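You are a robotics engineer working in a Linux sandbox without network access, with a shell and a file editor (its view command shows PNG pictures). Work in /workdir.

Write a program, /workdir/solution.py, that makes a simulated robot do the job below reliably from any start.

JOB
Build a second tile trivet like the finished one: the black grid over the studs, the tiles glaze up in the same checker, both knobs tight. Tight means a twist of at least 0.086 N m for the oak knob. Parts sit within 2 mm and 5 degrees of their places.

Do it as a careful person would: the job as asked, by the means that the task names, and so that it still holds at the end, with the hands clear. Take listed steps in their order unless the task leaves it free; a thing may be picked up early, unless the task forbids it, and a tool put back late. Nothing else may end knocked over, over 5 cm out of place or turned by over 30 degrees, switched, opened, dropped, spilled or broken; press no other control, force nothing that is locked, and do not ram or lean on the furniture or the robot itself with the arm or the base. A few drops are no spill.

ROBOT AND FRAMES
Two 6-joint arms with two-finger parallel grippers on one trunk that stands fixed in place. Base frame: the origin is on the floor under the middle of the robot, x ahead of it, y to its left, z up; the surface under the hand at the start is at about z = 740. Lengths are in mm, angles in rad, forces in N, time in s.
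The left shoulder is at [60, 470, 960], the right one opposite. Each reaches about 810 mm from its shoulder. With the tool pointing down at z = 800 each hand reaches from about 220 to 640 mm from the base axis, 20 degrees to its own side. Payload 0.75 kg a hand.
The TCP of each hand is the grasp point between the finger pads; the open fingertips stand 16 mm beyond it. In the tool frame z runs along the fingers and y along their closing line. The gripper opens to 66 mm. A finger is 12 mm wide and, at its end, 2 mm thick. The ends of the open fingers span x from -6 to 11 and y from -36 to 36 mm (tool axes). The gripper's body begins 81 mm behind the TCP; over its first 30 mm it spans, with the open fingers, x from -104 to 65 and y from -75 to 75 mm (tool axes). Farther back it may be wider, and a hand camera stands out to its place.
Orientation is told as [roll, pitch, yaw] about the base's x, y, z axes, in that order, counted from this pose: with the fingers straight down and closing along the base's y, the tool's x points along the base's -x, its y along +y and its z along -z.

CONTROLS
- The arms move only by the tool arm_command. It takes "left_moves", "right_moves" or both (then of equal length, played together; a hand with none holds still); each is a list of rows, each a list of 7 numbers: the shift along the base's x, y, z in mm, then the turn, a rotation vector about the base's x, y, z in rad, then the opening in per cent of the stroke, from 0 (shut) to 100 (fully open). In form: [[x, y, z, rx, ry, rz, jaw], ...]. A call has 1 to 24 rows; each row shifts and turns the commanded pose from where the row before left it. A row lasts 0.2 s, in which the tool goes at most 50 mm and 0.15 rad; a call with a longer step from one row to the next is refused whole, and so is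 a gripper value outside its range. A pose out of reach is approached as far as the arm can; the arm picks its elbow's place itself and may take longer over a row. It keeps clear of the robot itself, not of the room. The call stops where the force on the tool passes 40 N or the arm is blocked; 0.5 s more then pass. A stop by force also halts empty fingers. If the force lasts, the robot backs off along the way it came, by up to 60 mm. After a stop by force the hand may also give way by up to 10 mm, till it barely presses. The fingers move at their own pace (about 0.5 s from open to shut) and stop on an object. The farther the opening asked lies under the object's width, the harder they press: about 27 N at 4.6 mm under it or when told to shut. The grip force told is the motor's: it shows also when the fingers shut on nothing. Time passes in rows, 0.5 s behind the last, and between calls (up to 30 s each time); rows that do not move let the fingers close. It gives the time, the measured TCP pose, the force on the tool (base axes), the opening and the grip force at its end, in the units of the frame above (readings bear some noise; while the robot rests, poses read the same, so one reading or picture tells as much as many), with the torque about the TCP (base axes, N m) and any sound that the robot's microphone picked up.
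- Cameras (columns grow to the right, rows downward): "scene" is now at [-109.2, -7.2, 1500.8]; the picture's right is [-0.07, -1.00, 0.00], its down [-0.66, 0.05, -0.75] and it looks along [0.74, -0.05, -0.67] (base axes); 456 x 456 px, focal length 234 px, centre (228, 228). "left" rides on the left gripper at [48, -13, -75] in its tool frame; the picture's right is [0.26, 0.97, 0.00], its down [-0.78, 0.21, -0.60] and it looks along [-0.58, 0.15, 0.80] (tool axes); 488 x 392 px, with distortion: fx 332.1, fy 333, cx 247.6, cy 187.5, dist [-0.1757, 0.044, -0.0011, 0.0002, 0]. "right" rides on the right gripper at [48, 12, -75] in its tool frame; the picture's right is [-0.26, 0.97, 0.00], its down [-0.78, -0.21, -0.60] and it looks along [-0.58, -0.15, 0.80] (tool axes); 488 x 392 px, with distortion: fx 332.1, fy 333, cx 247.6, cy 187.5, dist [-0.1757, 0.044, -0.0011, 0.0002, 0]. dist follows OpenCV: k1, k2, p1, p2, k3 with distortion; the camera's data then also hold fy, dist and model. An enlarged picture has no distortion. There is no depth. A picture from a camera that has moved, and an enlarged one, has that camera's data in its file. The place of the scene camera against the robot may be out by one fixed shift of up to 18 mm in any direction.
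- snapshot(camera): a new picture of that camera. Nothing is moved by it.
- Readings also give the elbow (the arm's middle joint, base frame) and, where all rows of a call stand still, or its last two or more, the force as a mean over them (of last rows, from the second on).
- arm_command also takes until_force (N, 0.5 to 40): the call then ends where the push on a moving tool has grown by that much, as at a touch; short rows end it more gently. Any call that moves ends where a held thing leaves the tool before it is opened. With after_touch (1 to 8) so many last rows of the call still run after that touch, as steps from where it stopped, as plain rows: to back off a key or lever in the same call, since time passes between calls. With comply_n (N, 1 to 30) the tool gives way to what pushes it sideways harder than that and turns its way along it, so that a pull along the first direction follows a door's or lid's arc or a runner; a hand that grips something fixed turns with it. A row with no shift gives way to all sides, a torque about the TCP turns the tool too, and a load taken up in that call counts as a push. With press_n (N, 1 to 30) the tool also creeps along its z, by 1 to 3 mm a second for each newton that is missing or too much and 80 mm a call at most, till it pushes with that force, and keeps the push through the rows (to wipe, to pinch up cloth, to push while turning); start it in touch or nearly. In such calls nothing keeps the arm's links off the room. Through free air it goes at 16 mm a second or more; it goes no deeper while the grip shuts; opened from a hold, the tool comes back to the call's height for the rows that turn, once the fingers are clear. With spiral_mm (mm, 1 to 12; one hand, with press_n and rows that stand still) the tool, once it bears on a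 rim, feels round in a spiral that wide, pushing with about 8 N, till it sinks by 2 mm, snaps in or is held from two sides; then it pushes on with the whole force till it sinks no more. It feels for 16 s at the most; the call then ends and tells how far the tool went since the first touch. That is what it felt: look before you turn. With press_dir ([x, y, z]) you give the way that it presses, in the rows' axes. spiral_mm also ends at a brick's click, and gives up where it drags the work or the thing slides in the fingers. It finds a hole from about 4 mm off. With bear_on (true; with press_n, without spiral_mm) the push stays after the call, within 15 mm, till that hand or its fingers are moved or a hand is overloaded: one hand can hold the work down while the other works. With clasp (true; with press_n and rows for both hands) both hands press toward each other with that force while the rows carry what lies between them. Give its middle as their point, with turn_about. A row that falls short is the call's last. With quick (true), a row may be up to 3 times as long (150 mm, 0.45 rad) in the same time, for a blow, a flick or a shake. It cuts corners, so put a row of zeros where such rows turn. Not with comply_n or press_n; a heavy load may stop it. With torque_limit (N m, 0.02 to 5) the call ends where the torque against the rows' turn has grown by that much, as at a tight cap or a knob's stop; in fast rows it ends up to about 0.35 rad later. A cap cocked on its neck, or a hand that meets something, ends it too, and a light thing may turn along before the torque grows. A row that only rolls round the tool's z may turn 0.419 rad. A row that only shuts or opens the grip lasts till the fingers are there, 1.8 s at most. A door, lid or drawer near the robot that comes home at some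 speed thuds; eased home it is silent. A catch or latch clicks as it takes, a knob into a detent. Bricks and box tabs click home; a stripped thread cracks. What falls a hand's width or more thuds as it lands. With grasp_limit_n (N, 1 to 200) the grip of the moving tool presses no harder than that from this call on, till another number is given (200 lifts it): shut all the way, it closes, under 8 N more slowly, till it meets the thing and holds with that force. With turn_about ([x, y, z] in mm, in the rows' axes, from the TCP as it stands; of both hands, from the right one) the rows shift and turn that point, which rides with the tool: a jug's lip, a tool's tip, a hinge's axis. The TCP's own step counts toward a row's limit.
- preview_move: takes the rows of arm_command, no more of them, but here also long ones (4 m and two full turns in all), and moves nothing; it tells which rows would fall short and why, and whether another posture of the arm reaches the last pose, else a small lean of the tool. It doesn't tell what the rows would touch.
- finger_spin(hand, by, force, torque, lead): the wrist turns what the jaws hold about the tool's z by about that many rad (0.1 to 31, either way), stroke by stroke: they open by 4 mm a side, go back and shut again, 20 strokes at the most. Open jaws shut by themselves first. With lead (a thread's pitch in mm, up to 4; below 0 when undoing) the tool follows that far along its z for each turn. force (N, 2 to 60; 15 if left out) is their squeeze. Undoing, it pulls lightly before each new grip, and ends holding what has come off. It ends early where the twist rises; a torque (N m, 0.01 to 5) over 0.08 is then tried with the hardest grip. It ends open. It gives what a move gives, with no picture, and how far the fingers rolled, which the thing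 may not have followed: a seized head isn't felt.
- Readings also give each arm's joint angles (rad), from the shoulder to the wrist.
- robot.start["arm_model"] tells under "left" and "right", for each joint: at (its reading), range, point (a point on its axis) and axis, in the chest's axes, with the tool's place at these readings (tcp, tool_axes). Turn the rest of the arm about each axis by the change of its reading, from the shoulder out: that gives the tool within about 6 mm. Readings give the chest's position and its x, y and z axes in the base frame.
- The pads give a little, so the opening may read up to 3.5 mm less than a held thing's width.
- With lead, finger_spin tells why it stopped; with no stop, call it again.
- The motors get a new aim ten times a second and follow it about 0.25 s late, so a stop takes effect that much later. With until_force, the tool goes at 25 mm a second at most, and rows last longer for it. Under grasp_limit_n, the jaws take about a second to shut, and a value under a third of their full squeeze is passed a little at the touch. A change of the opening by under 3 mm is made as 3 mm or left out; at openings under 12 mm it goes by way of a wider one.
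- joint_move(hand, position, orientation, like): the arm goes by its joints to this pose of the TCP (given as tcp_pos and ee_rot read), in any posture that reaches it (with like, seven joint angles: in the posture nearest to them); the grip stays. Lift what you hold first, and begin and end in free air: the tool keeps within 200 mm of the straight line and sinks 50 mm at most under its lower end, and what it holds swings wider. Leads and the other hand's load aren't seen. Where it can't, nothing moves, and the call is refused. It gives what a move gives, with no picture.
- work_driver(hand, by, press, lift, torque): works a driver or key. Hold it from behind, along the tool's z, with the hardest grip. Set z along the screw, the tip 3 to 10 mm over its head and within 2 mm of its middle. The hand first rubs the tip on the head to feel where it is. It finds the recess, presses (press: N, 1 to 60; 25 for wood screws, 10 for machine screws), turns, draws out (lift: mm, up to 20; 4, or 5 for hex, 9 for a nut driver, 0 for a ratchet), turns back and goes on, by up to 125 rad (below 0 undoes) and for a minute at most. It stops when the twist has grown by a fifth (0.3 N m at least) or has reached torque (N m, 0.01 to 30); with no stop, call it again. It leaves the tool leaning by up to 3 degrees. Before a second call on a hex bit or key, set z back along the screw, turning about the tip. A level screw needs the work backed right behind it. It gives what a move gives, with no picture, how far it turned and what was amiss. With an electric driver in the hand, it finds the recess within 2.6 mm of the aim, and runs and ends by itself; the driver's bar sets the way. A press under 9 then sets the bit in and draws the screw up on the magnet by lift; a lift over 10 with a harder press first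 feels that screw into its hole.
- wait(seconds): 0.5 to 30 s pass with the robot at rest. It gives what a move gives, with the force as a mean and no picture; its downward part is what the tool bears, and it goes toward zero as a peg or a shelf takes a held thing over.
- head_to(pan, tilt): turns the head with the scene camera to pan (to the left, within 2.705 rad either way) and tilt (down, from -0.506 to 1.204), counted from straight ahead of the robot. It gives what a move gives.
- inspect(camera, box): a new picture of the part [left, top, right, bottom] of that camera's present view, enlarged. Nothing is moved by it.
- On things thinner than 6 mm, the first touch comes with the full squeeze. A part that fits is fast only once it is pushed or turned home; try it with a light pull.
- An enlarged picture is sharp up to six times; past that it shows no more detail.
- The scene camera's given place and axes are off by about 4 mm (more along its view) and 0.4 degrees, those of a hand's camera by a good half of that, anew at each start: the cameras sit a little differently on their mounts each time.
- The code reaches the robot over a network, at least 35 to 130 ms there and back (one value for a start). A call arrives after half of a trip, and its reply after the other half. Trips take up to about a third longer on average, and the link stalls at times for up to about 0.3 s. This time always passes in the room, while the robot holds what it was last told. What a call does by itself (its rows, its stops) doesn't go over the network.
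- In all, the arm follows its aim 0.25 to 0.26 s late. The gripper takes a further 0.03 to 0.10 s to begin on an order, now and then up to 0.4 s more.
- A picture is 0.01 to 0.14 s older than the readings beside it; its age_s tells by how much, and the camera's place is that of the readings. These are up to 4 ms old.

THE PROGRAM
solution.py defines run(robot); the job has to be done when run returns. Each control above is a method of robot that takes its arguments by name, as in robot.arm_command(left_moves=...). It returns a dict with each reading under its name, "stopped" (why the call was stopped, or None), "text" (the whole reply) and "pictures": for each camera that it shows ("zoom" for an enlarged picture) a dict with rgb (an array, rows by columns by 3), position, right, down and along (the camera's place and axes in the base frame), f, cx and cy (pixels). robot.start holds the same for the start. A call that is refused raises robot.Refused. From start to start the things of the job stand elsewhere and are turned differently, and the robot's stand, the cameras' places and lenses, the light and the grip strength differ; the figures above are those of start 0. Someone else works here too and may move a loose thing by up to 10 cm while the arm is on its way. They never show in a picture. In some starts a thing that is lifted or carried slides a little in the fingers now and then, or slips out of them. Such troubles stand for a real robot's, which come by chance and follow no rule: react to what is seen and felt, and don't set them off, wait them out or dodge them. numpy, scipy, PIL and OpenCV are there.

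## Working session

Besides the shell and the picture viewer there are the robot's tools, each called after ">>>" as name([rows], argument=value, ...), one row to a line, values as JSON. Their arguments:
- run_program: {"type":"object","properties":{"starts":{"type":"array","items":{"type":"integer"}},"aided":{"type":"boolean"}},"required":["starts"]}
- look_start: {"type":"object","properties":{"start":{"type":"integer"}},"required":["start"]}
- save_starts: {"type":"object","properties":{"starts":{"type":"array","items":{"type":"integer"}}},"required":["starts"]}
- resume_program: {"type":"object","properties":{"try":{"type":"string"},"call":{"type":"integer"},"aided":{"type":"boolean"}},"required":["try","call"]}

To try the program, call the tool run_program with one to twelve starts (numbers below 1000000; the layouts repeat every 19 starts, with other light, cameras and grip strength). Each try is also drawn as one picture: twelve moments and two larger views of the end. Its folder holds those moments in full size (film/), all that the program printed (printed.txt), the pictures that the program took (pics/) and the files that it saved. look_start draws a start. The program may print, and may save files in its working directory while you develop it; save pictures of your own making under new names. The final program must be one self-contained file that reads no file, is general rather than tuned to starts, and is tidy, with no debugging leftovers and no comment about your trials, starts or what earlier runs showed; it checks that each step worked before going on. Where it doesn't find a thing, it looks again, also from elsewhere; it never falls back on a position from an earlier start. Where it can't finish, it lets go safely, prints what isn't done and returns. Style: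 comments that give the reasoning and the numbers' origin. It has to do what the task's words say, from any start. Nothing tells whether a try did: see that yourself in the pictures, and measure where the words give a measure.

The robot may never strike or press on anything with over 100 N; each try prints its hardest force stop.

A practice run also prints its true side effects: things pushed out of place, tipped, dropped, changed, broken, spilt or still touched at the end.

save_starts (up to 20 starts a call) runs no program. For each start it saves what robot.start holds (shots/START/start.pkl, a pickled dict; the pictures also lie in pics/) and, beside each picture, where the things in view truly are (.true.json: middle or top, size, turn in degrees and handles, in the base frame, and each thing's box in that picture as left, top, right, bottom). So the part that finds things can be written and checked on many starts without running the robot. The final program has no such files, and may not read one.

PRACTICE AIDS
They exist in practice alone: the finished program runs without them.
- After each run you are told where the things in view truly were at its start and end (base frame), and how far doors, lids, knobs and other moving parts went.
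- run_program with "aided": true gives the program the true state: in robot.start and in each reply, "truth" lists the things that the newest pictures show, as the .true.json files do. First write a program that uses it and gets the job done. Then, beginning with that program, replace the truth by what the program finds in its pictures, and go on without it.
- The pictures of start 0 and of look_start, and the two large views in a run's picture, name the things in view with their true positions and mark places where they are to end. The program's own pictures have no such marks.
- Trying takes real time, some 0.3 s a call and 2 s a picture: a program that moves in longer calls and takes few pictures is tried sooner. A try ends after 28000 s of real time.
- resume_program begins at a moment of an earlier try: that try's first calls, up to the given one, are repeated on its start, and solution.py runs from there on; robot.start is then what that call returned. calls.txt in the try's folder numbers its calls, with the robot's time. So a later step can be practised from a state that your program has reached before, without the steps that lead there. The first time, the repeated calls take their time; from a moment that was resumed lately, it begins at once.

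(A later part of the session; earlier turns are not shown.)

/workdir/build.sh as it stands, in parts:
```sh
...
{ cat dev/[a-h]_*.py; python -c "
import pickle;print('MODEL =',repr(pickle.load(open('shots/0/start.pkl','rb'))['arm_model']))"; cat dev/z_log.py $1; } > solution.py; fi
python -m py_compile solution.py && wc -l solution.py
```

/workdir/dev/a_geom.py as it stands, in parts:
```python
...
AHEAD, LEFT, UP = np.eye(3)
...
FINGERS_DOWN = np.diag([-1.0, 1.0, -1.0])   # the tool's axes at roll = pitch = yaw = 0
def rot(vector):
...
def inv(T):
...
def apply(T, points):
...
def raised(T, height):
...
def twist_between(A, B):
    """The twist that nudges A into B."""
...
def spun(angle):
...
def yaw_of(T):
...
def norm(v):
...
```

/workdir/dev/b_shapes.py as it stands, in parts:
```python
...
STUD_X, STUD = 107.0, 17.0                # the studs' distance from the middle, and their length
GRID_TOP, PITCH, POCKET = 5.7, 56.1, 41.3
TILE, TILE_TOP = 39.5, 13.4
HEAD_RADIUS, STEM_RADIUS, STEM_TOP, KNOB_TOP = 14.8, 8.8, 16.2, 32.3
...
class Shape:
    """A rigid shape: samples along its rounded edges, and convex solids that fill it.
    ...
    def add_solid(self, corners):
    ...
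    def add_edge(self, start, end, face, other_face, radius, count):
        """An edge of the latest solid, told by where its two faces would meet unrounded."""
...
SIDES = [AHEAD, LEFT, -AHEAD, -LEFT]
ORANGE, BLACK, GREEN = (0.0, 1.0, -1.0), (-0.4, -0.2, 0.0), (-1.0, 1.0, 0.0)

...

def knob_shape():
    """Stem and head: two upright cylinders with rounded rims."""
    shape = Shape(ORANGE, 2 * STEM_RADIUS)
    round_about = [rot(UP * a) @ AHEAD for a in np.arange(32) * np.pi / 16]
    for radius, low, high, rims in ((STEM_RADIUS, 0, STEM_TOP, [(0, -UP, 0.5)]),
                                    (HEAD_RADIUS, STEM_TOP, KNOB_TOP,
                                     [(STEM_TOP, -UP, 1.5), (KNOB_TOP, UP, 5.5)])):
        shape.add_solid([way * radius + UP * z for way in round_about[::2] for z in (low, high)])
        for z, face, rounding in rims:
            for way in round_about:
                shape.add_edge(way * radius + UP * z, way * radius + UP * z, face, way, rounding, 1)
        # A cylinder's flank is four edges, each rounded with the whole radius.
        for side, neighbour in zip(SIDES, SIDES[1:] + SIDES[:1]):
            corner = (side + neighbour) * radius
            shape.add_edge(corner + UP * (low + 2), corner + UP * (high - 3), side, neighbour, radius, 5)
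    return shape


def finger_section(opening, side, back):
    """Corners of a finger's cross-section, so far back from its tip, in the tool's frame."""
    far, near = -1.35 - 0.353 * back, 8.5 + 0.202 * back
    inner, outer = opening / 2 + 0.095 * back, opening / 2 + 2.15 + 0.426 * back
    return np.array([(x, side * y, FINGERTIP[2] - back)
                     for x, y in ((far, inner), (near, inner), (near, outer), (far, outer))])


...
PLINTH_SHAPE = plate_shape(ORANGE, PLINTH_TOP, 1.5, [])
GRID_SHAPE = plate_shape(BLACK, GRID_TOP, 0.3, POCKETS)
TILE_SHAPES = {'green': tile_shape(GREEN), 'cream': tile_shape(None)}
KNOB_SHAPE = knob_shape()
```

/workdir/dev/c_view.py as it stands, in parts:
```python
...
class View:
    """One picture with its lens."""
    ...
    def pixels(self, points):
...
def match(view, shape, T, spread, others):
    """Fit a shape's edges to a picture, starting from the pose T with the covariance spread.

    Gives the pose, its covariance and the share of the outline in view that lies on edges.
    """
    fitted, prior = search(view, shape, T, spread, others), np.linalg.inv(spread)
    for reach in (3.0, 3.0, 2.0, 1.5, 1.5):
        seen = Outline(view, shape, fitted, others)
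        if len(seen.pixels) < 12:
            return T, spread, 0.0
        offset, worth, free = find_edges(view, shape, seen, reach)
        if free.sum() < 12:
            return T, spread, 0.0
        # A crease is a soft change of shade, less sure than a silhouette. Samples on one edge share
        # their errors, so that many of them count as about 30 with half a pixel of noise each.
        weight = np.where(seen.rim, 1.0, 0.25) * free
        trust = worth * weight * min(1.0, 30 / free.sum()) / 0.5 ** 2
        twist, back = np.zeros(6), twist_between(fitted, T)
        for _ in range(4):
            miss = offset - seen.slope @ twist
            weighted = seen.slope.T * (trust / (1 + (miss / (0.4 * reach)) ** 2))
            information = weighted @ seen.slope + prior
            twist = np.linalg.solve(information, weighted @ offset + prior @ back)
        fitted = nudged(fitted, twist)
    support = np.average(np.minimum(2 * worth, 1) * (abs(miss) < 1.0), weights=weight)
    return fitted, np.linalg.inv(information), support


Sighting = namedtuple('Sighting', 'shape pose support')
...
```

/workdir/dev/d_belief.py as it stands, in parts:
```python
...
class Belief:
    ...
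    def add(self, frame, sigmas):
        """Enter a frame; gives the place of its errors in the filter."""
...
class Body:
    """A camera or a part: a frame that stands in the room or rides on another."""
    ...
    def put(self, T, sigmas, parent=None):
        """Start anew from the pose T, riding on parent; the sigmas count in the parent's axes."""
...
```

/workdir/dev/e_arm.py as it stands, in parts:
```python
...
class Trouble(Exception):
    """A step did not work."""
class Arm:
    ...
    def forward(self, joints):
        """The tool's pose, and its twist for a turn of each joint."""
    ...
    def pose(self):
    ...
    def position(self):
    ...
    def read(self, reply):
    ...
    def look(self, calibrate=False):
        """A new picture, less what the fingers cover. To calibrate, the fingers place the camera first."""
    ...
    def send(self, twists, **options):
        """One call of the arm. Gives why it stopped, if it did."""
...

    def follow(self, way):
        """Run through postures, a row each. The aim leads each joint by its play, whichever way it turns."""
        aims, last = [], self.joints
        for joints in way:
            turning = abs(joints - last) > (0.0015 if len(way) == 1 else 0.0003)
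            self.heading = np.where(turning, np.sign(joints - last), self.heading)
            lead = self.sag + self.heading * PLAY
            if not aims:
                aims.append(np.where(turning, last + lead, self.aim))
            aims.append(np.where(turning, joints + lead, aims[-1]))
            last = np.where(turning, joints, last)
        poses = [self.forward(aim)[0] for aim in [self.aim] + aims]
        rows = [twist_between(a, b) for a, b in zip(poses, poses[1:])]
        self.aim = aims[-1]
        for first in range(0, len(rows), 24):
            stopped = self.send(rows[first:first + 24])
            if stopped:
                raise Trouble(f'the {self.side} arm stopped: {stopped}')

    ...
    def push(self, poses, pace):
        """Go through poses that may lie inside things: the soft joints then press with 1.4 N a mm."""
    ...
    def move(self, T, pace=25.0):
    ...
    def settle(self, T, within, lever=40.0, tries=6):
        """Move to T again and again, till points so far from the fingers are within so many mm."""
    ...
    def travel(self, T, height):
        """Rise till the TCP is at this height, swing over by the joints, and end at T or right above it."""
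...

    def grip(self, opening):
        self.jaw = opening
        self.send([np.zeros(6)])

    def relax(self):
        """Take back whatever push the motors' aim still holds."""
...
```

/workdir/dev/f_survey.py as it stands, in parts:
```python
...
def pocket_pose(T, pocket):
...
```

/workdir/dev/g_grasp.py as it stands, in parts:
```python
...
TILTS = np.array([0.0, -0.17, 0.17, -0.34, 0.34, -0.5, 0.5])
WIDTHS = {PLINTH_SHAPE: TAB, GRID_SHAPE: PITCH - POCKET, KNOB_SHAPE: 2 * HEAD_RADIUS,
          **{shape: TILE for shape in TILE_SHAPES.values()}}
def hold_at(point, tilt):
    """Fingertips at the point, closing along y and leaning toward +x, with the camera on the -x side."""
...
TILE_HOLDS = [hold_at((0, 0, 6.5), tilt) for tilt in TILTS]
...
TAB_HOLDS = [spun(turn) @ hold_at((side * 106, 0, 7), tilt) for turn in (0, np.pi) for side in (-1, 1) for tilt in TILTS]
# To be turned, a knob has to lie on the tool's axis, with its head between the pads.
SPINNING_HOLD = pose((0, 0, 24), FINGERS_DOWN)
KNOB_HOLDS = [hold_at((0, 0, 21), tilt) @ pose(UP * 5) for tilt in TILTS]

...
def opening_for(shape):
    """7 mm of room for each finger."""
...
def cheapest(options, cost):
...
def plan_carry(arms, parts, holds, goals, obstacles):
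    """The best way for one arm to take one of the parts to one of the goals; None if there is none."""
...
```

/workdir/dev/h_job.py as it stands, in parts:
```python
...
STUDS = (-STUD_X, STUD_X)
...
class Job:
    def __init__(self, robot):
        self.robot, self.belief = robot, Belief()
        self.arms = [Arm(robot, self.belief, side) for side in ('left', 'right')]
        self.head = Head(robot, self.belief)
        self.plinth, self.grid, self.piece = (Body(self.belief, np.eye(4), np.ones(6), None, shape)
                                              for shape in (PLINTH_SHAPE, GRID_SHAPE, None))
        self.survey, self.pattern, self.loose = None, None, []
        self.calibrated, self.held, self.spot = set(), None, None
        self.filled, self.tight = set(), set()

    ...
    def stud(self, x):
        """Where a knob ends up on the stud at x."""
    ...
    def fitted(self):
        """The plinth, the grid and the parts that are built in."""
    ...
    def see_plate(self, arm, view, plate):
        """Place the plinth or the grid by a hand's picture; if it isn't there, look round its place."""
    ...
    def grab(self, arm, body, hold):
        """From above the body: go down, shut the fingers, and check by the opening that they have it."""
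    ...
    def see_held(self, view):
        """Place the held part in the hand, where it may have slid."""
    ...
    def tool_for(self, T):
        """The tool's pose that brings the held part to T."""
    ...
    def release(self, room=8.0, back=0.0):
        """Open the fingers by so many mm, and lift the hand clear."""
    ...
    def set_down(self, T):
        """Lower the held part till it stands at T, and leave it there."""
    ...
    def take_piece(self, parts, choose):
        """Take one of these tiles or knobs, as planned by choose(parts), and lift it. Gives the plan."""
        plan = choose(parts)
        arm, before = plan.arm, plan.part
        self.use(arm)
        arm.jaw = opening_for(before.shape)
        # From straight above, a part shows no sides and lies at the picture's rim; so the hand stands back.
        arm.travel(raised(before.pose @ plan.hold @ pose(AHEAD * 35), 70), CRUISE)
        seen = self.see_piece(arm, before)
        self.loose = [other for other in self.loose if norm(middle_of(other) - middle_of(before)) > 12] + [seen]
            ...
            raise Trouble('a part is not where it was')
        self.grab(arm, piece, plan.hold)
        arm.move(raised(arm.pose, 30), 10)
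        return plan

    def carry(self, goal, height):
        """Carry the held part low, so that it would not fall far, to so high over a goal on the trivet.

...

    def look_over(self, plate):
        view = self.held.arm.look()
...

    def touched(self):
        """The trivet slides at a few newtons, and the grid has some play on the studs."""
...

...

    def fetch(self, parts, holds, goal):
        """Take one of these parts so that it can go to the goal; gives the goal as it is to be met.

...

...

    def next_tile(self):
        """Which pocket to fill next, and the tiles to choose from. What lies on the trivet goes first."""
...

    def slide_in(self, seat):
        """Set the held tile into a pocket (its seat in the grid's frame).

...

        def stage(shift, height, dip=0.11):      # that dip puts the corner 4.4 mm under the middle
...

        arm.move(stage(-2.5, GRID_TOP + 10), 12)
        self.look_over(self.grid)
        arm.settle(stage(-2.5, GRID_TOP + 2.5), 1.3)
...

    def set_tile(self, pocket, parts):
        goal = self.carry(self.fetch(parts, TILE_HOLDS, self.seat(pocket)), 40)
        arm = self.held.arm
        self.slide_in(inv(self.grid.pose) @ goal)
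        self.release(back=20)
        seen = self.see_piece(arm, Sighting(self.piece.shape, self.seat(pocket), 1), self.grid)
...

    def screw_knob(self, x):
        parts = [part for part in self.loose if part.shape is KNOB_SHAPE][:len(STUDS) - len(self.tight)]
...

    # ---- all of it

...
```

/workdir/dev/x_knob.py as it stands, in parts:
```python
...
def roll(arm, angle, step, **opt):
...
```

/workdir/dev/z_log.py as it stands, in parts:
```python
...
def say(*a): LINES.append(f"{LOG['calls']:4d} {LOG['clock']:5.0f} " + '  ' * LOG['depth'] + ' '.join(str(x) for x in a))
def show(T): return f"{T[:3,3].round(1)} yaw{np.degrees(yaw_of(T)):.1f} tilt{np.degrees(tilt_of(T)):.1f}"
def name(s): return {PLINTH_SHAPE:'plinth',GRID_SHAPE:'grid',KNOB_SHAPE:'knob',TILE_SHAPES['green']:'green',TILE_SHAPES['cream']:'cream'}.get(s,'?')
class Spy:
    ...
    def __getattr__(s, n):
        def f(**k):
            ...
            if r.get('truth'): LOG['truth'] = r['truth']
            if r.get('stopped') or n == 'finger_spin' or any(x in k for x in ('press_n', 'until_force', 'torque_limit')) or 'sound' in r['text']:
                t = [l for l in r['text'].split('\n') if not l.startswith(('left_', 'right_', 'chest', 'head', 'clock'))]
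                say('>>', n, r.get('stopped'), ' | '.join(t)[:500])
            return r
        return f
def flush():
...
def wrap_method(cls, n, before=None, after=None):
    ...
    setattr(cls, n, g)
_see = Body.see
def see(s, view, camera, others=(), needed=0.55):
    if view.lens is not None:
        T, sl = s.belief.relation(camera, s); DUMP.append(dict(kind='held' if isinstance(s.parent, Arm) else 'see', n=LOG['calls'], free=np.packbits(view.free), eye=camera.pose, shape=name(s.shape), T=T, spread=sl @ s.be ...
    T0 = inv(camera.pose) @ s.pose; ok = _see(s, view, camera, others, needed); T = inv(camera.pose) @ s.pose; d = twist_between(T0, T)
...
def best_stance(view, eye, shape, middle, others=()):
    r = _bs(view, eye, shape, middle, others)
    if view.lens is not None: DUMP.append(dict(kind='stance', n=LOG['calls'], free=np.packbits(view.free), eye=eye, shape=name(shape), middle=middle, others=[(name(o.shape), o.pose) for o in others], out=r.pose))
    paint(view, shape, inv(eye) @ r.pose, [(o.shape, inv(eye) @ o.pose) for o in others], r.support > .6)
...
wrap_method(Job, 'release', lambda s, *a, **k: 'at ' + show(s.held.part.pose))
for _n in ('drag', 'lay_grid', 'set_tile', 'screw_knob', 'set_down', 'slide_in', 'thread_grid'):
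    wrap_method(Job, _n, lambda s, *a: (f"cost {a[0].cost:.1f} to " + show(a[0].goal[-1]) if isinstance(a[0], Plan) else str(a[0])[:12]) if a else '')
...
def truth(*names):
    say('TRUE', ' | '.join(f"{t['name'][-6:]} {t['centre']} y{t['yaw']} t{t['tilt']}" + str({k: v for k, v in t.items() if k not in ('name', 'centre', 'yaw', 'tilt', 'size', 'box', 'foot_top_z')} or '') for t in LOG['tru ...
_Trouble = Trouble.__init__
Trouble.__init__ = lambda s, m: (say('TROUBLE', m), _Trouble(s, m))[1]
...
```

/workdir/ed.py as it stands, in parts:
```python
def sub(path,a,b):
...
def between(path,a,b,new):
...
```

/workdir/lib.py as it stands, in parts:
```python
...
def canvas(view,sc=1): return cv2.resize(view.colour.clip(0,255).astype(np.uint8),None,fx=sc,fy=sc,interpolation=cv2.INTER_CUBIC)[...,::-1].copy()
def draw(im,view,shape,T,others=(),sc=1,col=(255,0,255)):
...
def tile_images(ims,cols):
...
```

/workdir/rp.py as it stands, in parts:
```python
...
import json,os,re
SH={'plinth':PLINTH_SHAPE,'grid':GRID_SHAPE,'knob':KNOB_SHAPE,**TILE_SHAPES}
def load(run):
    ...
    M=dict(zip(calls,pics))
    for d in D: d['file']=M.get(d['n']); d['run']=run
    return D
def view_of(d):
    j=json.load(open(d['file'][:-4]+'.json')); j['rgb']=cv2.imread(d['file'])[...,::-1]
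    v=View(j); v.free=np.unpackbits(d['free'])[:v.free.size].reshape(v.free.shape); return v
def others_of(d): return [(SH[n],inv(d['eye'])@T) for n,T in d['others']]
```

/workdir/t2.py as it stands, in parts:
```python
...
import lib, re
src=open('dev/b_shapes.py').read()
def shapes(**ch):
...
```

```bash
cd /workdir; grep -v '>>' runs/017_start5/log.txt | cut -c1-230 | head -120
```

```text
   2   509 take_stock 
  12   513   see grid 0.90 d8.3/1.4 [339.    9.5 760. ] yaw93.4 tilt0.0
  12   513 take_stock: edge 246.0 on True filled 9 loose k[ 493 -450  738]0.95 k[ 294 -363  737]0.91
  13   525 travel: right miss[-1.  -0.3  3.3] [ 0.5 -0.2  0.1] F[-5. -9. -1.]
  14   525 see grid 0.66 d7.3/3.3 [343.    9.6 760. ] yaw93.5 tilt0.1
  15   529 travel: right miss[ 0.9 -2.1 -1.4] [ 0.2  0.2 -0.2] F[-6. -8. -0.]
  16   529 see grid 0.69 d6.2/0.9 [340.8  10.5 760. ] yaw93.4 tilt0.1
  17   534 travel: right miss[ 0.  -1.1  0.2] [-0.1 -0.1  0.2] F[12.  1. -2.]
  18   534 stance knob 0.98 off[2.8 3.8 0.9] [ 495.6 -445.7  739.2] yaw0.0 tilt0.1
  20   536 see knob 0.88 d1.6/0.7 [ 495.9 -445.3  739.2] yaw-0.6 tilt0.1
  20   536 grab right knob tilt0 q[0.03 0.56 1.72 0.03 0.88 0.06]
  21   538   settle: True miss[ 0.5 -0.4  1.8] [-0.1  0.  -0.2] F[-9.  0.  6.]
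  22   539   grip: 0 -> 28.0
  24   546 travel: right miss[-1.5 -0.   1. ] [-0.2 -0.1 -0.1] F[-5. -9. -0.]
  25   546 see knob 0.80 d0.6/0.5 held [ 1.2 -0.  25.6] yaw180.0 tilt179.5
  25   546 see grid 0.79 d2.5/0.3 [341.1  10.9 760.1] yaw93.3 tilt0.1
  27   547 see knob 0.77 d0.2/0.3 held [ 1.2  0.1 25.7] yaw180.0 tilt179.4
  27   547 see grid 0.82 d1.2/0.2 [340.5  11.1 760.1] yaw93.2 tilt0.1
  27   547 TRUE plinth [343.0, 9.0, 758.0] y93.0 t0 | k knob [296.0, -363.0, 756.0] y-77.0 t0 | k knob [347.0, -99.0, 804.0] y60.0 t1
  30   551 settle: True miss[ 0.4  0.3 -0.6] [-0.1 -0.1 -0.3] F[ 0.  1. -6.]
  30   551 est [344.6 -95.6 779.5] yaw3.0 tilt0.1 [346.6 -95.8 765.8] yaw93.2 tilt0.1
  32   551 TRUE plinth [343.0, 9.0, 758.0] y93.0 t0 | k knob [296.0, -363.0, 756.0] y-77.0 t0 | k knob [347.0, -98.0, 798.0] y60.0 t0
  33   552 push: miss[-0.5 -0.2  2.4] [-0.2  0.   0.1] F[-0. -1.  3.]
  33   552 est [343.7 -96.1 777.4] yaw3.4 tilt0.2
  34   552 TRUE plinth [343.0, 9.0, 758.0] y93.0 t0 | k knob [296.0, -363.0, 756.0] y-77.0 t0 | k knob [347.0, -98.0, 796.0] y60.0 t0
  35   554 push: miss[ 0.4 -0.3  3.3] [-0.1 -0.2  0.1] F[2. 4. 3.]
  35   554 est [344.7 -96.2 774.4] yaw3.3 tilt0.1
  36   554 TRUE plinth [343.0, 9.0, 758.0] y93.0 t0 | k knob [296.0, -363.0, 756.0] y-77.0 t0 | k knob [347.0, -98.0, 792.0] y60.0 t0
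  37   556 push: miss[1.3 0.1 3.7] [ 0.1 -0.4 -0. ] F[1. 1. 3.]
  37   556 est [345.6 -95.8 771.8] yaw3.2 tilt0.3
  38   556 TRUE plinth [343.0, 9.0, 758.0] y93.0 t0 | k knob [296.0, -363.0, 756.0] y-77.0 t0 | k knob [348.0, -98.0, 790.0] y60.0 t1
  39   560 roll 2.08 went 2.073 lag 0.0006 M[ 0.1 -0.1  0. ] F[-4. -5.  3.] w28.0 at[344.3 -96.8 795.3] None
  40   560 TRUE plinth [342.0, 9.0, 758.0] y93.0 t0 | k knob [296.0, -363.0, 756.0] y-77.0 t0 | k knob [348.0, -98.0, 787.0] y-59.0 t0
  41   561 grip: 38 -> 38.0
  42   566 roll -3.40 went -3.409 lag 0.0082 M[-0.13  0.07  0.05] F[ 3.  5. -1.] w38.0 at[342.9 -99.2 789.2] None
  43   568 grip: 0 -> 25.8
  44   574 roll 3.40 went 3.411 lag 0.0007 M[-0.1   0.02  0.02] F[-3. -2. -2.] w25.5 at[339.9 -96.2 790.9] None
  45   574 TRUE plinth [340.0, 4.0, 760.0] y91.0 t1 | k knob [296.0, -363.0, 756.0] y-77.0 t0 | k knob [342.0, -102.0, 789.0] y107.0 t1
  46   574 grip: 38 -> 37.5
  47   580 roll -3.40 went -3.408 lag 0.0050 M[ 0.15 -0.18 -0.01] F[ 2.  2. -3.] w37.5 at[343.  -99.4 786.9] None
  48   581 grip: 0 -> 25.2
  49   586 roll 3.40 went 3.399 lag 0.0066 M[-0.2  -0.2   0.08] F[-5. -7. -2.] w25.2 at[ 342.5 -102.3  789.2] None
  50   586 TRUE plinth [342.0, 3.0, 760.0] y93.0 t1 | k knob [296.0, -363.0, 756.0] y-77.0 t0 | k knob [347.0, -103.0, 790.0] y-73.0 t1
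  51   587 grip: 38 -> 38.2
  52   593 roll -3.40 went -3.402 lag 0.0036 M[ 0.14 -0.13 -0.04] F[ 0. -1. -3.] w38.2 at[342.6 -99.9 787.5] None
  53   594 grip: 0 -> 25.5
  54   600 roll 3.40 went 3.398 lag 0.0086 M[ 0.01 -0.43  0.11] F[-5. -7. -2.] w25.5 at[ 343.2 -101.2  789.7] None
  55   600 TRUE plinth [342.0, 4.0, 760.0] y93.0 t1 | k knob [296.0, -363.0, 756.0] y-77.0 t0 | k knob [347.0, -103.0, 789.0] y93.0 t1
  56   601 grip: 38 -> 38.5
  57   606 roll -3.40 went -3.397 lag -0.0010 M[-0.08 -0.04  0.04] F[ 5.  6. -4.] w38.5 at[343.7 -97.6 788.1] None
  58   607 grip: 0 -> 26.0
  59   613 roll 3.40 went 3.410 lag -0.0004 M[-0.24 -0.03  0.12] F[-4. -7. -0.] w26.0 at[ 342.5 -103.1  789.4] None
  60   613 TRUE plinth [342.0, 4.0, 759.0] y93.0 t1 | k knob [296.0, -363.0, 756.0] y-77.0 t0 | k knob [347.0, -103.0, 787.0] y-102.0 t1
  61   614 grip: 38 -> 38.0
  62   619 roll -3.40 went -3.418 lag 0.0104 M[ 0.14 -0.23  0.03] F[ 1.  2. -3.] w38.0 at[343.3 -97.6 788.7] None
  63   620 grip: 0 -> 26.2
  64   626 roll 3.40 went 3.405 lag 0.0082 M[-0.07 -0.01  0.06] F[-4. -6.  1.] w26.0 at[ 343.1 -102.   789.6] None
  65   626 TRUE plinth [342.0, 4.0, 759.0] y93.0 t1 | k knob [296.0, -363.0, 756.0] y-77.0 t0 | k knob [347.0, -103.0, 787.0] y64.0 t1
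  66   627 grip: 38 -> 38.0
  67   633 roll -3.40 went -3.401 lag 0.0025 M[ 0.2  -0.16 -0.09] F[-0.  1. -3.] w38.0 at[342.8 -98.3 788.2] None
  68   634 grip: 0 -> 26.2
  69   640 roll 3.40 went 3.400 lag 0.0052 M[-0.32  0.08  0.07] F[-1. -1. -2.] w26.0 at[ 342.8 -101.2  790.2] None
  70   640 TRUE plinth [342.0, 4.0, 760.0] y93.0 t1 | k knob [296.0, -363.0, 756.0] y-77.0 t0 | k knob [347.0, -103.0, 787.0] y-130.0 t1
  71   641 grip: 38 -> 38.0
  72   646 roll -3.40 went -3.405 lag 0.0037 M[-0.04 -0.01 -0.01] F[ 3.  4. -4.] w38.0 at[342.2 -98.4 787.7] None
  73   647 grip: 0 -> 26.2
  74   653 roll 3.40 went 3.405 lag 0.0036 M[ 0.22 -0.3  -0.05] F[ -8. -10.  -0.] w26.2 at[ 342.4 -101.3  789.8] None
  75   653 TRUE plinth [342.0, 4.0, 760.0] y92.0 t1 | k knob [296.0, -363.0, 756.0] y-77.0 t0 | k knob [346.0, -103.0, 786.0] y35.0 t1
  76   654 grip: 38 -> 38.2
  77   659 roll -3.40 went -3.409 lag 0.0098 M[-0.15  0.13  0.03] F[ 2.  4. -2.] w38.2 at[342.7 -99.2 788.1] None
  78   660 grip: 0 -> 26.5
  79   666 roll 3.40 went 3.404 lag 0.0059 M[ 0.14 -0.1   0.  ] F[-6. -6. -2.] w26.5 at[ 343.  -100.9  790.8] None
  80   666 TRUE plinth [342.0, 4.0, 760.0] y93.0 t1 | k knob [296.0, -363.0, 756.0] y-77.0 t0 | k knob [347.0, -102.0, 787.0] y-160.0 t1
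  81   668 grip: 38 -> 38.5
  82   673 roll -3.40 went -3.416 lag 0.0113 M[ 0.13 -0.19  0.03] F[-1.  0. -3.] w38.5 at[342.9 -98.5 788.4] None
  83   674 grip: 0 -> 26.8
  84   680 roll 3.40 went 3.415 lag -0.0029 M[ 0.24 -0.14  0.02] F[-6. -7. -0.] w26.8 at[ 343.1 -101.3  790. ] None
  85   680 TRUE plinth [342.0, 4.0, 760.0] y93.0 t1 | k knob [296.0, -363.0, 756.0] y-77.0 t0 | k knob [347.0, -102.0, 785.0] y5.0 t1
  86   681 grip: 38 -> 37.8
  87   687 roll -3.40 went -3.403 lag 0.0007 M[-0.07 -0.01  0.08] F[ 6.  7. -3.] w37.8 at[342.9 -98.6 787.4] None
  88   688 grip: 0 -> 26.5
  89   693 roll 3.40 went 3.402 lag 0.0005 M[ 0.13 -0.15  0.02] F[-5. -7. -2.] w26.5 at[ 342.6 -101.1  789.8] None
  90   693 TRUE plinth [342.0, 4.0, 760.0] y92.0 t1 | k knob [296.0, -363.0, 756.0] y-77.0 t0 | k knob [346.0, -102.0, 785.0] y171.0 t1
  91   694 grip: 38 -> 38.5
  92   699 roll -3.40 went -3.404 lag 0.0055 M[ 0.02 -0.04  0.02] F[-1. -1. -2.] w38.5 at[342.7 -99.  788.6] None
  93   700 grip: 0 -> 27.2
  94   708 roll 3.40 went 3.374 lag -0.0073 M[-0.09 -0.17 -0.12] F[-2. -1. -2.] w27.0 at[ 342.  -100.8  790.8] stopped in row 24 (right hand): the torque grew by the amoun
  95   708 TRUE plinth [342.0, 4.0, 760.0] y92.0 t1 | k knob [296.0, -363.0, 756.0] y-77.0 t0 | k knob [346.0, -102.0, 785.0] y-21.0 t1
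  96   709 roll 0.04 went 0.014 lag 0.0183 M[ 0.18 -0.17  0.1 ] F[-2. -3. -2.] w27.0 at[ 341.5 -101.1  790.3] None
  97   710 roll 0.04 went 0.021 lag 0.0371 M[ 0.05 -0.26  0.29] F[-1. -1. -3.] w27.0 at[ 341.3 -100.8  790.1] None
  98   711 roll 0.04 went 0.042 lag 0.0351 M[-0.15  0.29  0.19] F[ 2.  3. -2.] w27.0 at[ 340.9 -100.8  789.9] None
  99   712 roll 0.04 went 0.040 lag 0.0347 M[-0.19  0.25  0.26] F[ 2.  3. -2.] w26.8 at[ 340.9 -100.7  789.7] None
 100   713 roll 0.04 went 0.007 lag 0.0682 M[ 0.07 -0.34  0.25] F[-5. -5. -2.] w26.8 at[ 340.6 -100.9  789.4] None
 101   714 roll 0.04 went 0.005 lag 0.1035 M[ 0.1  -0.34  0.31] F[-7. -6. -2.] w26.8 at[ 340.6 -100.9  789.3] None
 102   715 roll 0.04 went 0.004 lag 0.1398 M[-0.32  0.02  0.32] F[-0.  2. -2.] w26.8 at[ 340.7 -101.1  789.2] None
 103   716 roll 0.04 went 0.001 lag 0.1784 M[-0.36  0.02  0.26] F[-1.  2. -2.] w26.8 at[ 341.  -101.5  788.8] None
 104   717 roll 0.04 went 0.001 lag 0.2175 M[-0.23  0.08  0.28] F[ 2.  7. -3.] w26.5 at[ 340.9 -101.7  787.9] None
 105   718 roll 0.04 went 0.001 lag 0.2567 M[-0.34  0.03  0.22] F[ 3.  8. -5.] w26.5 at[ 341.  -102.1  787.4] None
 106   719 roll 0.04 went -0.000 lag 0.2971 M[ 0.09 -0.3   0.26] F[-2.  1. -5.] w26.5 at[ 341.3 -102.7  787.2] None
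 107   720 roll 0.04 went -0.003 lag 0.3397 M[-0.25  0.14  0.26] F[ 1.  7. -4.] w26.5 at[ 341.9 -103.8  786.5] None
 108   721 roll 0.04 went 0.000 lag 0.3797 M[-0.23  0.14  0.29] F[ 3. 10. -4.] w26.5 at[ 342.1 -104.   786.4] None
 109   722 roll 0.04 went 0.004 lag 0.4159 M[-0.31  0.06  0.27] F[ 3.  8. -3.] w26.5 at[ 342.  -104.1  786.2] None
 110   722 TRUE plinth [342.0, 2.0, 758.0] y92.0 t0 | k knob [296.0, -363.0, 756.0] y-77.0 t0 | k knob [347.0, -105.0, 781.0] y-27.0 t0
 110   722 cpu 7
```

```bash
cd /workdir; grep -ci "crack\|sound" runs/017_start5/log.txt; grep '>>' runs/017_start5/log.txt | tail -2 | cut -c1-500; grep -h -o "sound[^|]*" runs/01*/log.txt | sort | uniq -c; grep -n "TROUBLE" -B6 runs/015_start10/log.txt | cut -c1-200 | head -70
```

```text
0
  89   693 >> arm_command None right joints allow a turn about the tool's z of: [0.0, -5.934]
  94   708 >> arm_command stopped in row 24 (right hand): the torque grew by the amount asked; the commanded pose is now the measured one right joints allow a turn about the tool's z of: [0.175, -5.934] | stopped in row 24 (right hand): the torque grew by the amount asked; the commanded pose is now the measured one
292- 337   654     settle: True miss[ 1.2 -0.8  0.2] [ 0.   0.1 -0.3] F[ -6. -12.   3.]
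293- 338   656     push: miss[ 0.4 -0.3  1.5] [-0.2  0.  -0.2] F[-2. -4.  9.]
294- 338   656     release at [290.8  39.1 772.8] yaw-152.7 tilt0.2
295- 339   657       grip: 44 -> 43.2
296- 344   672   travel: left miss[-2.   0.3 -0.6] [ 0.1  0.2 -0.2] F[-4. 10.  1.]
297- 345   672   stance knob 0.58 off[1.  1.8 5.2] [291.1  39.7 773.7] yaw-0.0 tilt0.1
298: 345   672   TROUBLE a part is not where it was
--
301- 355   675   see plinth 1.00 d7.6/0.2 [349.3  91.3 740.1] yaw87.4 tilt0.0
302- 355   675 take_stock: edge 248.0 on False filled 9 loose 
303- 355   675 lay_grid 
304- 357   691   travel: left miss[-0.2  0.4 -0.2] [0.1 0.2 0.1] F[-6.  7.  1.]
305- 358   691   see grid 0.49 d0.0/0.0 [341.7  90.7 770.6] yaw87.7 tilt1.3
306- 358   691   see grid 0.50 d0.0/0.0 [341.7  90.7 770.6] yaw87.7 tilt1.3
307: 358   691   TROUBLE the plinth or the grid is not where it was
308- 358   691 take_stock 
309- 368   694   see grid 0.61 d4.1/0.6 [348.1  90.8 760.9] yaw87.4 tilt0.0
310- 368   694   see plinth 1.00 d1.4/0.1 [349.4  91.3 740. ] yaw87.4 tilt0.0
311- 368   694 take_stock: edge 248.0 on True filled 8 loose 
312: 368   694 TROUBLE a tile is not to be seen
313- 368   694 take_stock 
314- 376   694   see grid 0.59 d4.1/0.6 [348.2  90.9 760.9] yaw87.4 tilt0.0
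315- 376   694   see plinth 1.00 d1.4/0.1 [349.5  91.3 740. ] yaw87.4 tilt0.0
316- 376   694 take_stock: edge 248.0 on True filled 8 loose 
317: 376   694 TROUBLE a tile is not to be seen
--
320- 384   694   see plinth 1.00 d7.6/0.2 [349.5  91.4 740. ] yaw87.4 tilt0.0
321- 384   694 take_stock: edge 248.0 on False filled 8 loose 
322- 384   694 lay_grid 
323- 386   723   travel: left miss[-1.3  1.3  0.5] [ 0.3 -0.  -0.3] F[-7.  9.  1.]
324- 387   723   see grid 0.50 d0.0/0.0 [341.9  90.7 770.6] yaw87.7 tilt1.3
325- 387   723   see grid 0.54 d0.0/0.0 [341.9  90.7 770.6] yaw87.7 tilt1.3
326: 387   723   TROUBLE the plinth or the grid is not where it was
--
329- 397   726   see plinth 1.00 d7.6/0.2 [349.6  91.3 740. ] yaw87.4 tilt0.0
330- 397   726 take_stock: edge 248.0 on False filled 8 loose 
331- 397   726 lay_grid 
332- 399   742   travel: left miss[-2.9  1.  -1. ] [ 0.1  0.  -0.3] F[-7.  7.  0.]
333- 400   742   see grid 0.54 d0.0/0.0 [342.   90.7 770.5] yaw87.7 tilt1.3
334- 400   742   see grid 0.52 d0.0/0.0 [342.   90.7 770.5] yaw87.7 tilt1.3
335: 400   742   TROUBLE the plinth or the grid is not where it was
```

```bash
cd /workdir; cat > t12.py <<'E'
from rp import *
import sys
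ims=[]
for run in sys.argv[1:]:
  for d in load(run):
    if d['shape']=='knob' and d['file']:
        v=view_of(d); sh=KNOB_SHAPE
        if d['kind']=='stance': T=inv(d['eye'])@d['out']; T,c,s=match(v,sh,T,np.diag([2,2,2,.003,.003,.003])**2,others_of(d))
        else:
            sp=d['spread']+np.diag([4,4,4,0,0,0]); T,c,s=match(v,sh,d['T'],sp,others_of(d))
        im=canvas(v,2); draw(im,v,sh,T,sc=2,col=(255,255,0)); u=np.clip(2*v.pixels(apply(T,UP*22)).astype(int),130,640); im=im[u[1]-130:u[1]+130,u[0]-130:u[0]+130].copy()
        cv2.putText(im,f"{d['n']} {s:.2f}",(2,14),0,.5,(0,255,0),1); ims.append(im)
cv2.imwrite('v/b.png',tile_images(ims[::2][:18],6))
E
python t12.py runs/015_start5 runs/015_start10 runs/017_start5
```

```text
Traceback (most recent call last):
  File "/workdir/t12.py", line 7, in <module>
    v=view_of(d); sh=KNOB_SHAPE
  File "/workdir/rp.py", line 13, in view_of
    v=View(j); v.free=np.unpackbits(d['free'])[:v.free.size].reshape(v.free.shape); return v
                      ~~~~~~~~~~~~~~~~~~~~~~~~~~~~~~~~~~~~~~~~~~~~~~^^^^^^^^^^^^^^
ValueError: cannot reshape array of size 191296 into shape (456,456)
```

View /workdir/v/b.png

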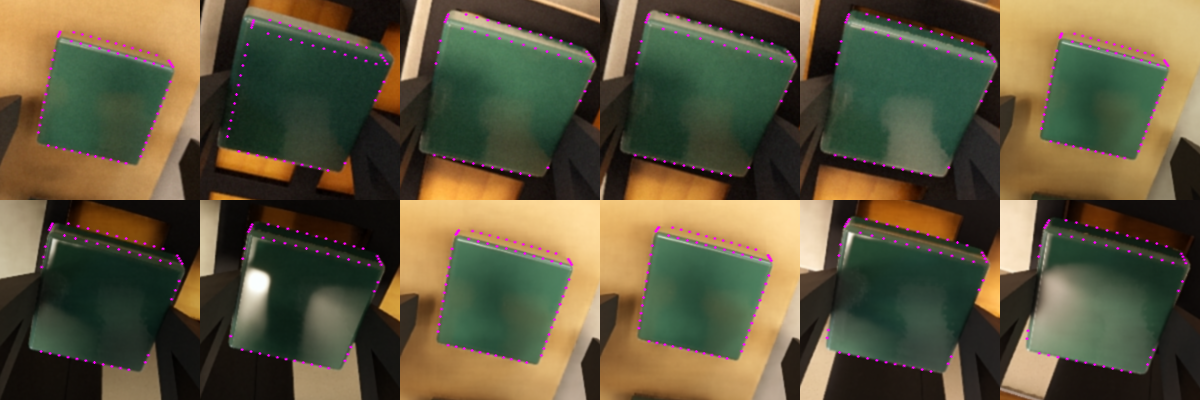

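```bash
cd /workdir; python t12.py runs/015_start5 runs/015_start10
```

```text
(no output)
```

View /workdir/v/b.png

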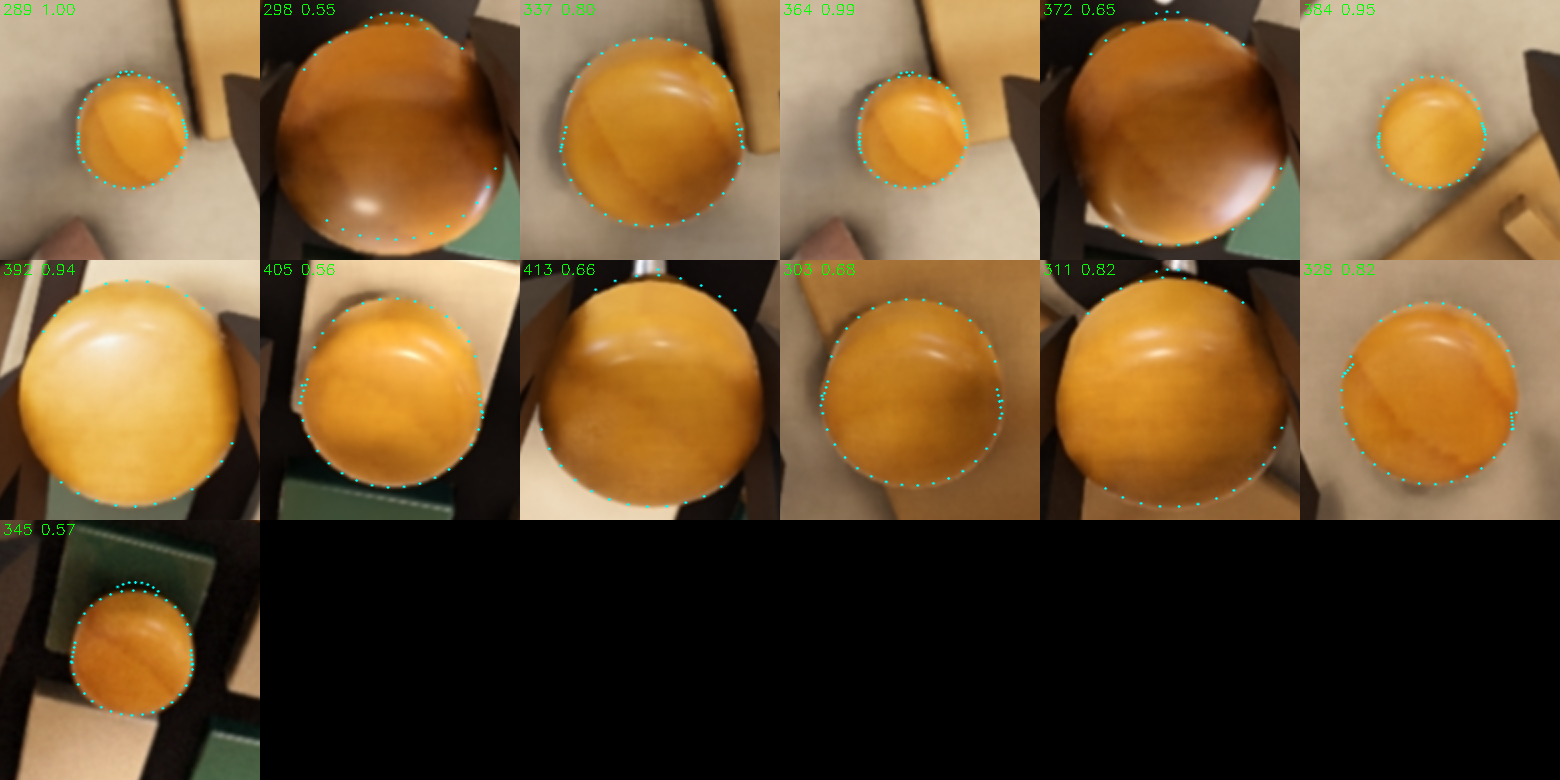

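```bash
cd /workdir; python - <<'E'
from ed import *
between('b_shapes.py',"def knob_shape():","def finger_section",'''def turned_shape(tint, cylinders):
    """Upright cylinders, each told by its radius, its ends' heights and its rims (height, face, rounding)."""
    shape = Shape(tint, 2 * cylinders[0][0])
    round_about = [rot(UP * a) @ AHEAD for a in np.arange(32) * np.pi / 16]
    for radius, low, high, rims in cylinders:
        shape.add_solid([way * radius + UP * z for way in round_about[::2] for z in (low, high)])
        for z, face, rounding in rims:
            for way in round_about:
                shape.add_edge(way * radius + UP * z, way * radius + UP * z, face, way, rounding, 1)
        # A cylinder's flank is four edges, each rounded with the whole radius.
        for side, neighbour in zip(SIDES, SIDES[1:] + SIDES[:1]):
            corner = (side + neighbour) * radius
            shape.add_edge(corner + UP * (low + 2), corner + UP * (high - 3), side, neighbour, radius, 4)
    return shape


''')
sub('b_shapes.py',"KNOB_SHAPE = knob_shape()","""KNOB_SHAPE = turned_shape(ORANGE, [(STEM_RADIUS, 0, STEM_TOP, [(0, -UP, 0.5)]),
                                   (HEAD_RADIUS, STEM_TOP, KNOB_TOP, [(STEM_TOP, -UP, 1.5), (KNOB_TOP, UP, 5.5)])])
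STUD_SHAPE = turned_shape(BRIGHT, [(3.0, 0, STUD_END, [(STUD_END, UP, 0.7)])])     # as much as shows over the grid""")
sub('b_shapes.py',"ORANGE, BLACK, GREEN = (0.0, 1.0, -1.0), (-0.4, -0.2, 0.0), (-1.0, 1.0, 0.0)","ORANGE, GREEN, BLACK, BRIGHT = (0.0, 1.0, -1.0), (-1.0, 1.0, 0.0), (-0.4, -0.2, 0.0), (0.0, 0.2, 0.4)")
sub('b_shapes.py',"TILE, TILE_TOP = 39.5, 13.4","STUD_END = STUD - GRID_TOP\nTILE, TILE_TOP = 39.5, 13.4")
sub('c_view.py',"""    support = np.average(np.minimum(2 * worth, 1) * (abs(miss) < 1.0), weights=weight)
""","""    near = abs(miss) < max(1.0, 0.5 * view.focal[0] / fitted[2, 3])     # the shapes are true to half a mm
    support = np.average(np.minimum(2 * worth, 1) * near, weights=weight)
""")
sub('g_grasp.py',"""# To be turned, a knob has to lie on the tool's axis, with its head between the pads.
SPINNING_HOLD = pose((0, 0, 24), FINGERS_DOWN)
KNOB_HOLDS = [hold_at((0, 0, 21), tilt) @ pose(UP * 5) for tilt in TILTS]""","""# To be turned, a knob has to lie on the tool's axis. The pads meet the head's rim 5 mm from their ends;
# further up they would wedge under it.
SPINNING_HOLD = pose((0, 0, 27), FINGERS_DOWN)
KNOB_HOLDS = [hold_at((0, 0, 18), tilt) @ pose(UP * 6) for tilt in TILTS]""")
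# arm
sub('e_arm.py','''    def follow(self, way):
''','''    def follow(self, way):
''')
sub('e_arm.py','''    def grip(self, opening):''','''    def roll(self, angle, **options):
        """Turn the last joint alone, by 3.4 rad at the most. Gives how far it stays behind."""
        count = int(abs(angle) / 0.145) + 1
        step, before = np.r_[np.zeros(5), angle / count], self.joints[5]
        twist = twist_between(self.forward(self.aim)[0], self.forward(self.aim + step)[0])
        self.aim = self.aim + count * step
        self.send([twist] * count, **options)
        return before + angle - self.joints[5]

    def grip(self, opening):''')
# job
between('h_job.py',"    def carry(self, goal, height):","    def look_over",'''    def carry(self, plate, place, height):
        """Carry the held part low, so that it would not fall far, to so high over a place on the plate."""
        T = self.tool_for(raised(plate.pose @ place, height))
        self.held.arm.travel(T, T[2, 3])
        return self.look_over()

''')
between('h_job.py',"    def look_over(self, plate):","    def touched",'''    def look_over(self):
        """Place both the held part and the trivet by one picture, so that the arm's errors drop out."""
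        view = self.held.arm.look()
        self.see_held(view)
        self.see_plate(self.held.arm, view, self.grid)
        return view

''')
between('h_job.py',"    def fetch(self, parts, holds, goal):","    def next_tile",'''    def fetch(self, parts, holds, plate, place):
        """Take one of these parts so that it can go to a place on the plate; gives that place, turned to suit.

        Where no arm reaches both, the other arm hands the part on by setting it down on a tile.
        """
        shape = parts[0].shape

        def choose(parts):
            obstacles, goal = self.fitted() + self.loose, plate.pose @ place
            plan = plan_carry(self.arms, parts, holds, [goal], obstacles)
            if plan is None or plan.cost > 3.5:
                tops = [raised(self.seat(pocket), TILE_TOP) for pocket in self.filled]
                relays = [(plan_carry([giver], parts, KNOB_HOLDS if shape is KNOB_SHAPE else holds, [top], obstacles),
                           plan_carry([taker], [Sighting(shape, top, 1)], holds, [goal], []))
                          for top in tops for giver, taker in (self.arms, self.arms[::-1])]
                cost, relay = cheapest(relays, lambda pair: pair[0].cost + pair[1].cost if all(pair) else np.inf)
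                if cost < (plan.cost if plan else np.inf):
                    plan = relay[0]
            if plan is None:
                raise Trouble('a part is out of reach')
            return plan._replace(goal=inv(plate.pose) @ plan.goal)

        for _ in range(3):
            goal = self.take_piece(parts, choose).goal
            self.held.arm.move(raised(self.held.arm.pose, 30), 10)
            if norm(goal[:3, 3] - place[:3, 3]) < 6:
                return goal
            self.carry(plate, goal, 35)
            self.set_down(plate.pose @ goal)
            parts = [Sighting(shape, self.piece.pose, 1)]
            self.loose += parts
        raise Trouble('a part could not be handed on')

''')
sub('h_job.py',"""        self.grab(arm, piece, plan.hold)
        arm.move(raised(arm.pose, 30), 10)
""","""        self.grab(arm, piece, plan.hold)
""")
sub('h_job.py',"as planned by choose(parts), and lift it. Gives","as planned by choose(parts). Gives")
sub('h_job.py',"""        arm.move(stage(-2.5, GRID_TOP + 10), 12)
        self.look_over(self.grid)""","""        arm.move(stage(-2.5, GRID_TOP + 10), 12)
        self.look_over()""")
sub('h_job.py',"""        goal = self.carry(self.fetch(parts, TILE_HOLDS, self.seat(pocket)), 40)
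        arm = self.held.arm
        self.slide_in(inv(self.grid.pose) @ goal)
""","""        seat = self.fetch(parts, TILE_HOLDS, self.grid, pocket_pose(np.eye(4), pocket))
        arm = self.held.arm
        self.carry(self.grid, seat, 40)
        self.slide_in(seat)
""")
between('h_job.py',"    def screw_knob(self, x):","    # ---- all of it",'''    def thread_knob(self, seat, shift):
        """One attempt to push the held knob onto its stud; tells whether it sank by the 6 mm of plain bore."""
        arm = self.held.arm

        def over(height):
            return self.tool_for(self.plinth.pose @ seat @ pose(shift + UP * height))

        arm.move(over(STUD_END + 6), 12)
        self.look_over()
        arm.settle(over(STUD_END + 3), 0.6, 0)
        arm.push([over(0)], 2)
        self.touched()
        self.look_over()
        return (inv(self.plinth.pose @ seat) @ self.piece.pose)[2, 3] < STUD_END - 3

    def tighten(self, seat):
        """Screw the held knob down, stroke by stroke, till the wrist stalls on it."""
        arm, turned = self.held.arm, 0.0
        while turned < 60:      # the thread takes about 36 rad
            before = arm.joints[5]
            short = arm.roll(min(3.3, arm.usable[5, 1] - before), torque_limit=0.12) > 0.04
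            turned += arm.joints[5] - before
            arm.relax()
            if short and all(arm.roll(0.04) > 0.02 for _ in range(2)):
                arm.relax()
                return
            arm.grip(opening_for(KNOB_SHAPE) - 4)
            arm.roll(max(-3.3, -1.6 - arm.joints[5]))
            height = max(0.0, STUD_END - 6 - turned / (2 * np.pi))
            T = raised(self.plinth.pose @ seat, height) @ SPINNING_HOLD
            arm.settle(T @ spun(yaw_of(inv(T) @ arm.pose)), 1.2, 0, 2)
            arm.grip(0)
            if abs(arm.width - WIDTHS[KNOB_SHAPE]) > 5:
                raise Trouble('a knob has come off its stud')
        raise Trouble('a knob does not get tight')

    def screw_knob(self, x):
        parts = [part for part in self.loose if part.shape is KNOB_SHAPE][:len(STUDS) - len(self.tight)]
        if not parts:
            raise Trouble('a knob is not to be seen')
        seat = self.fetch(parts, [SPINNING_HOLD], self.plinth, inv(self.plinth.pose) @ self.stud(x))
        arm = self.held.arm
        view = self.carry(self.plinth, seat, 45)
        # The grid has play on the studs, so the stud itself has to be seen.
        self.pin.put(self.stud(x), np.full(6, 1e-3), self.plinth)
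        self.pin.see(view, arm.camera, [self.piece])
        if not any(self.thread_knob(seat, 1.5 * shift) for shift in [0 * UP] + SIDES):
            raise Trouble('a knob does not go onto its stud')
        self.tighten(seat)
        self.touched()
        self.release(14, back=20)
        self.tight.add(x)

''')
sub('h_job.py',"""        self.plinth, self.grid, self.piece = (Body(self.belief, np.eye(4), np.ones(6), None, shape)
                                              for shape in (PLINTH_SHAPE, GRID_SHAPE, None))""","""        self.plinth, self.grid, self.pin, self.piece = (Body(self.belief, np.eye(4), np.ones(6), None, shape)
                                                        for shape in (PLINTH_SHAPE, GRID_SHAPE, STUD_SHAPE, None))""")
sub('z_log.py',"KNOB_SHAPE:'knob',","KNOB_SHAPE:'knob',STUD_SHAPE:'stud',")
sub('z_log.py',"'slide_in', 'thread_grid'):","'slide_in', 'thread_grid', 'thread_knob', 'tighten'):")
sub('z_log.py',"_Trouble = Trouble.__init__","""wrap_method(Arm, 'roll', None, lambda s, r, a, **k: f"{a:.2f} short {r:.3f} lag {s.aim[5]-s.joints[5]:.3f} M{s.moment[2]} w{s.width} at{s.position.round(1)}")
wrap_method(Job, 'thread_knob', None, lambda s, r, seat, sh: f"{r} {(inv(s.plinth.pose @ seat) @ s.piece.pose)[:3, 3]}")
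wrap_method(Job, 'thread_grid', None, lambda s, r, seat: f"{r} {show(inv(s.plinth.pose @ seat) @ s.grid.pose)}")
_Trouble = Trouble.__init__""")
between('z_log.py',"            if r.get('stopped') or n ==","            return r","""            t = [l for l in r['text'].split('\\n') if l and not l.startswith(('left_', 'right_', 'chest', 'head', 'clock', 'stops so', 'left joints', 'right joints', 'picture', 'truth'))]
            if t and n not in ('snapshot', 'inspect', 'head_to'): say('>>', n, ' | '.join(t)[:300])
""")
sub('z_log.py',"DUMP.append(dict(kind='held' if","DUMP.append(dict(pic=keep(view), kind='held' if")
sub('z_log.py',"DUMP.append(dict(kind='stance',","DUMP.append(dict(pic=keep(view), kind='stance',")
sub('z_log.py',"_see = Body.see","""_vi = View.__init__
def vi(s, p): _vi(s, p); s.raw = p
View.__init__ = vi
def keep(v):
    if not hasattr(v, 'kept'): v.kept = dict({k: x for k, x in v.raw.items() if k != 'rgb'}, png=cv2.imencode('.png', v.raw['rgb'], [cv2.IMWRITE_PNG_COMPRESSION, 1])[1])
    return v.kept
_see = Body.see""")
E
python - <<'E'
s=open('/workdir/rp.py').read()
s=s.replace("    j=json.load(open(d['file'][:-4]+'.json')); j['rgb']=cv2.imread(d['file'])[...,::-1]\n","    if 'pic' in d: j=dict(d['pic'],rgb=cv2.imdecode(d['pic']['png'],1))\n    else: j=json.load(open(d['file'][:-4]+'.json')); j['rgb']=cv2.imread(d['file'])[...,::-1]\n").replace("d['file']=M.get(d['n'])","d['file']=M.get(d['n'],'pic' in d)").replace("'knob':KNOB_SHAPE,","'knob':KNOB_SHAPE,'stud':STUD_SHAPE,")
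open('/workdir/rp.py','w').write(s)
E
cat > dev/x_true.py <<'E'

for _n in ('thread_knob', 'tighten', 'slide_in', 'thread_grid'):
    wrap_method(Job, _n, None, lambda s, r, *a: truth('knob', 'plinth') or '')
E
./build.sh dev/x_true.py
```

```text
1742 solution.py
```

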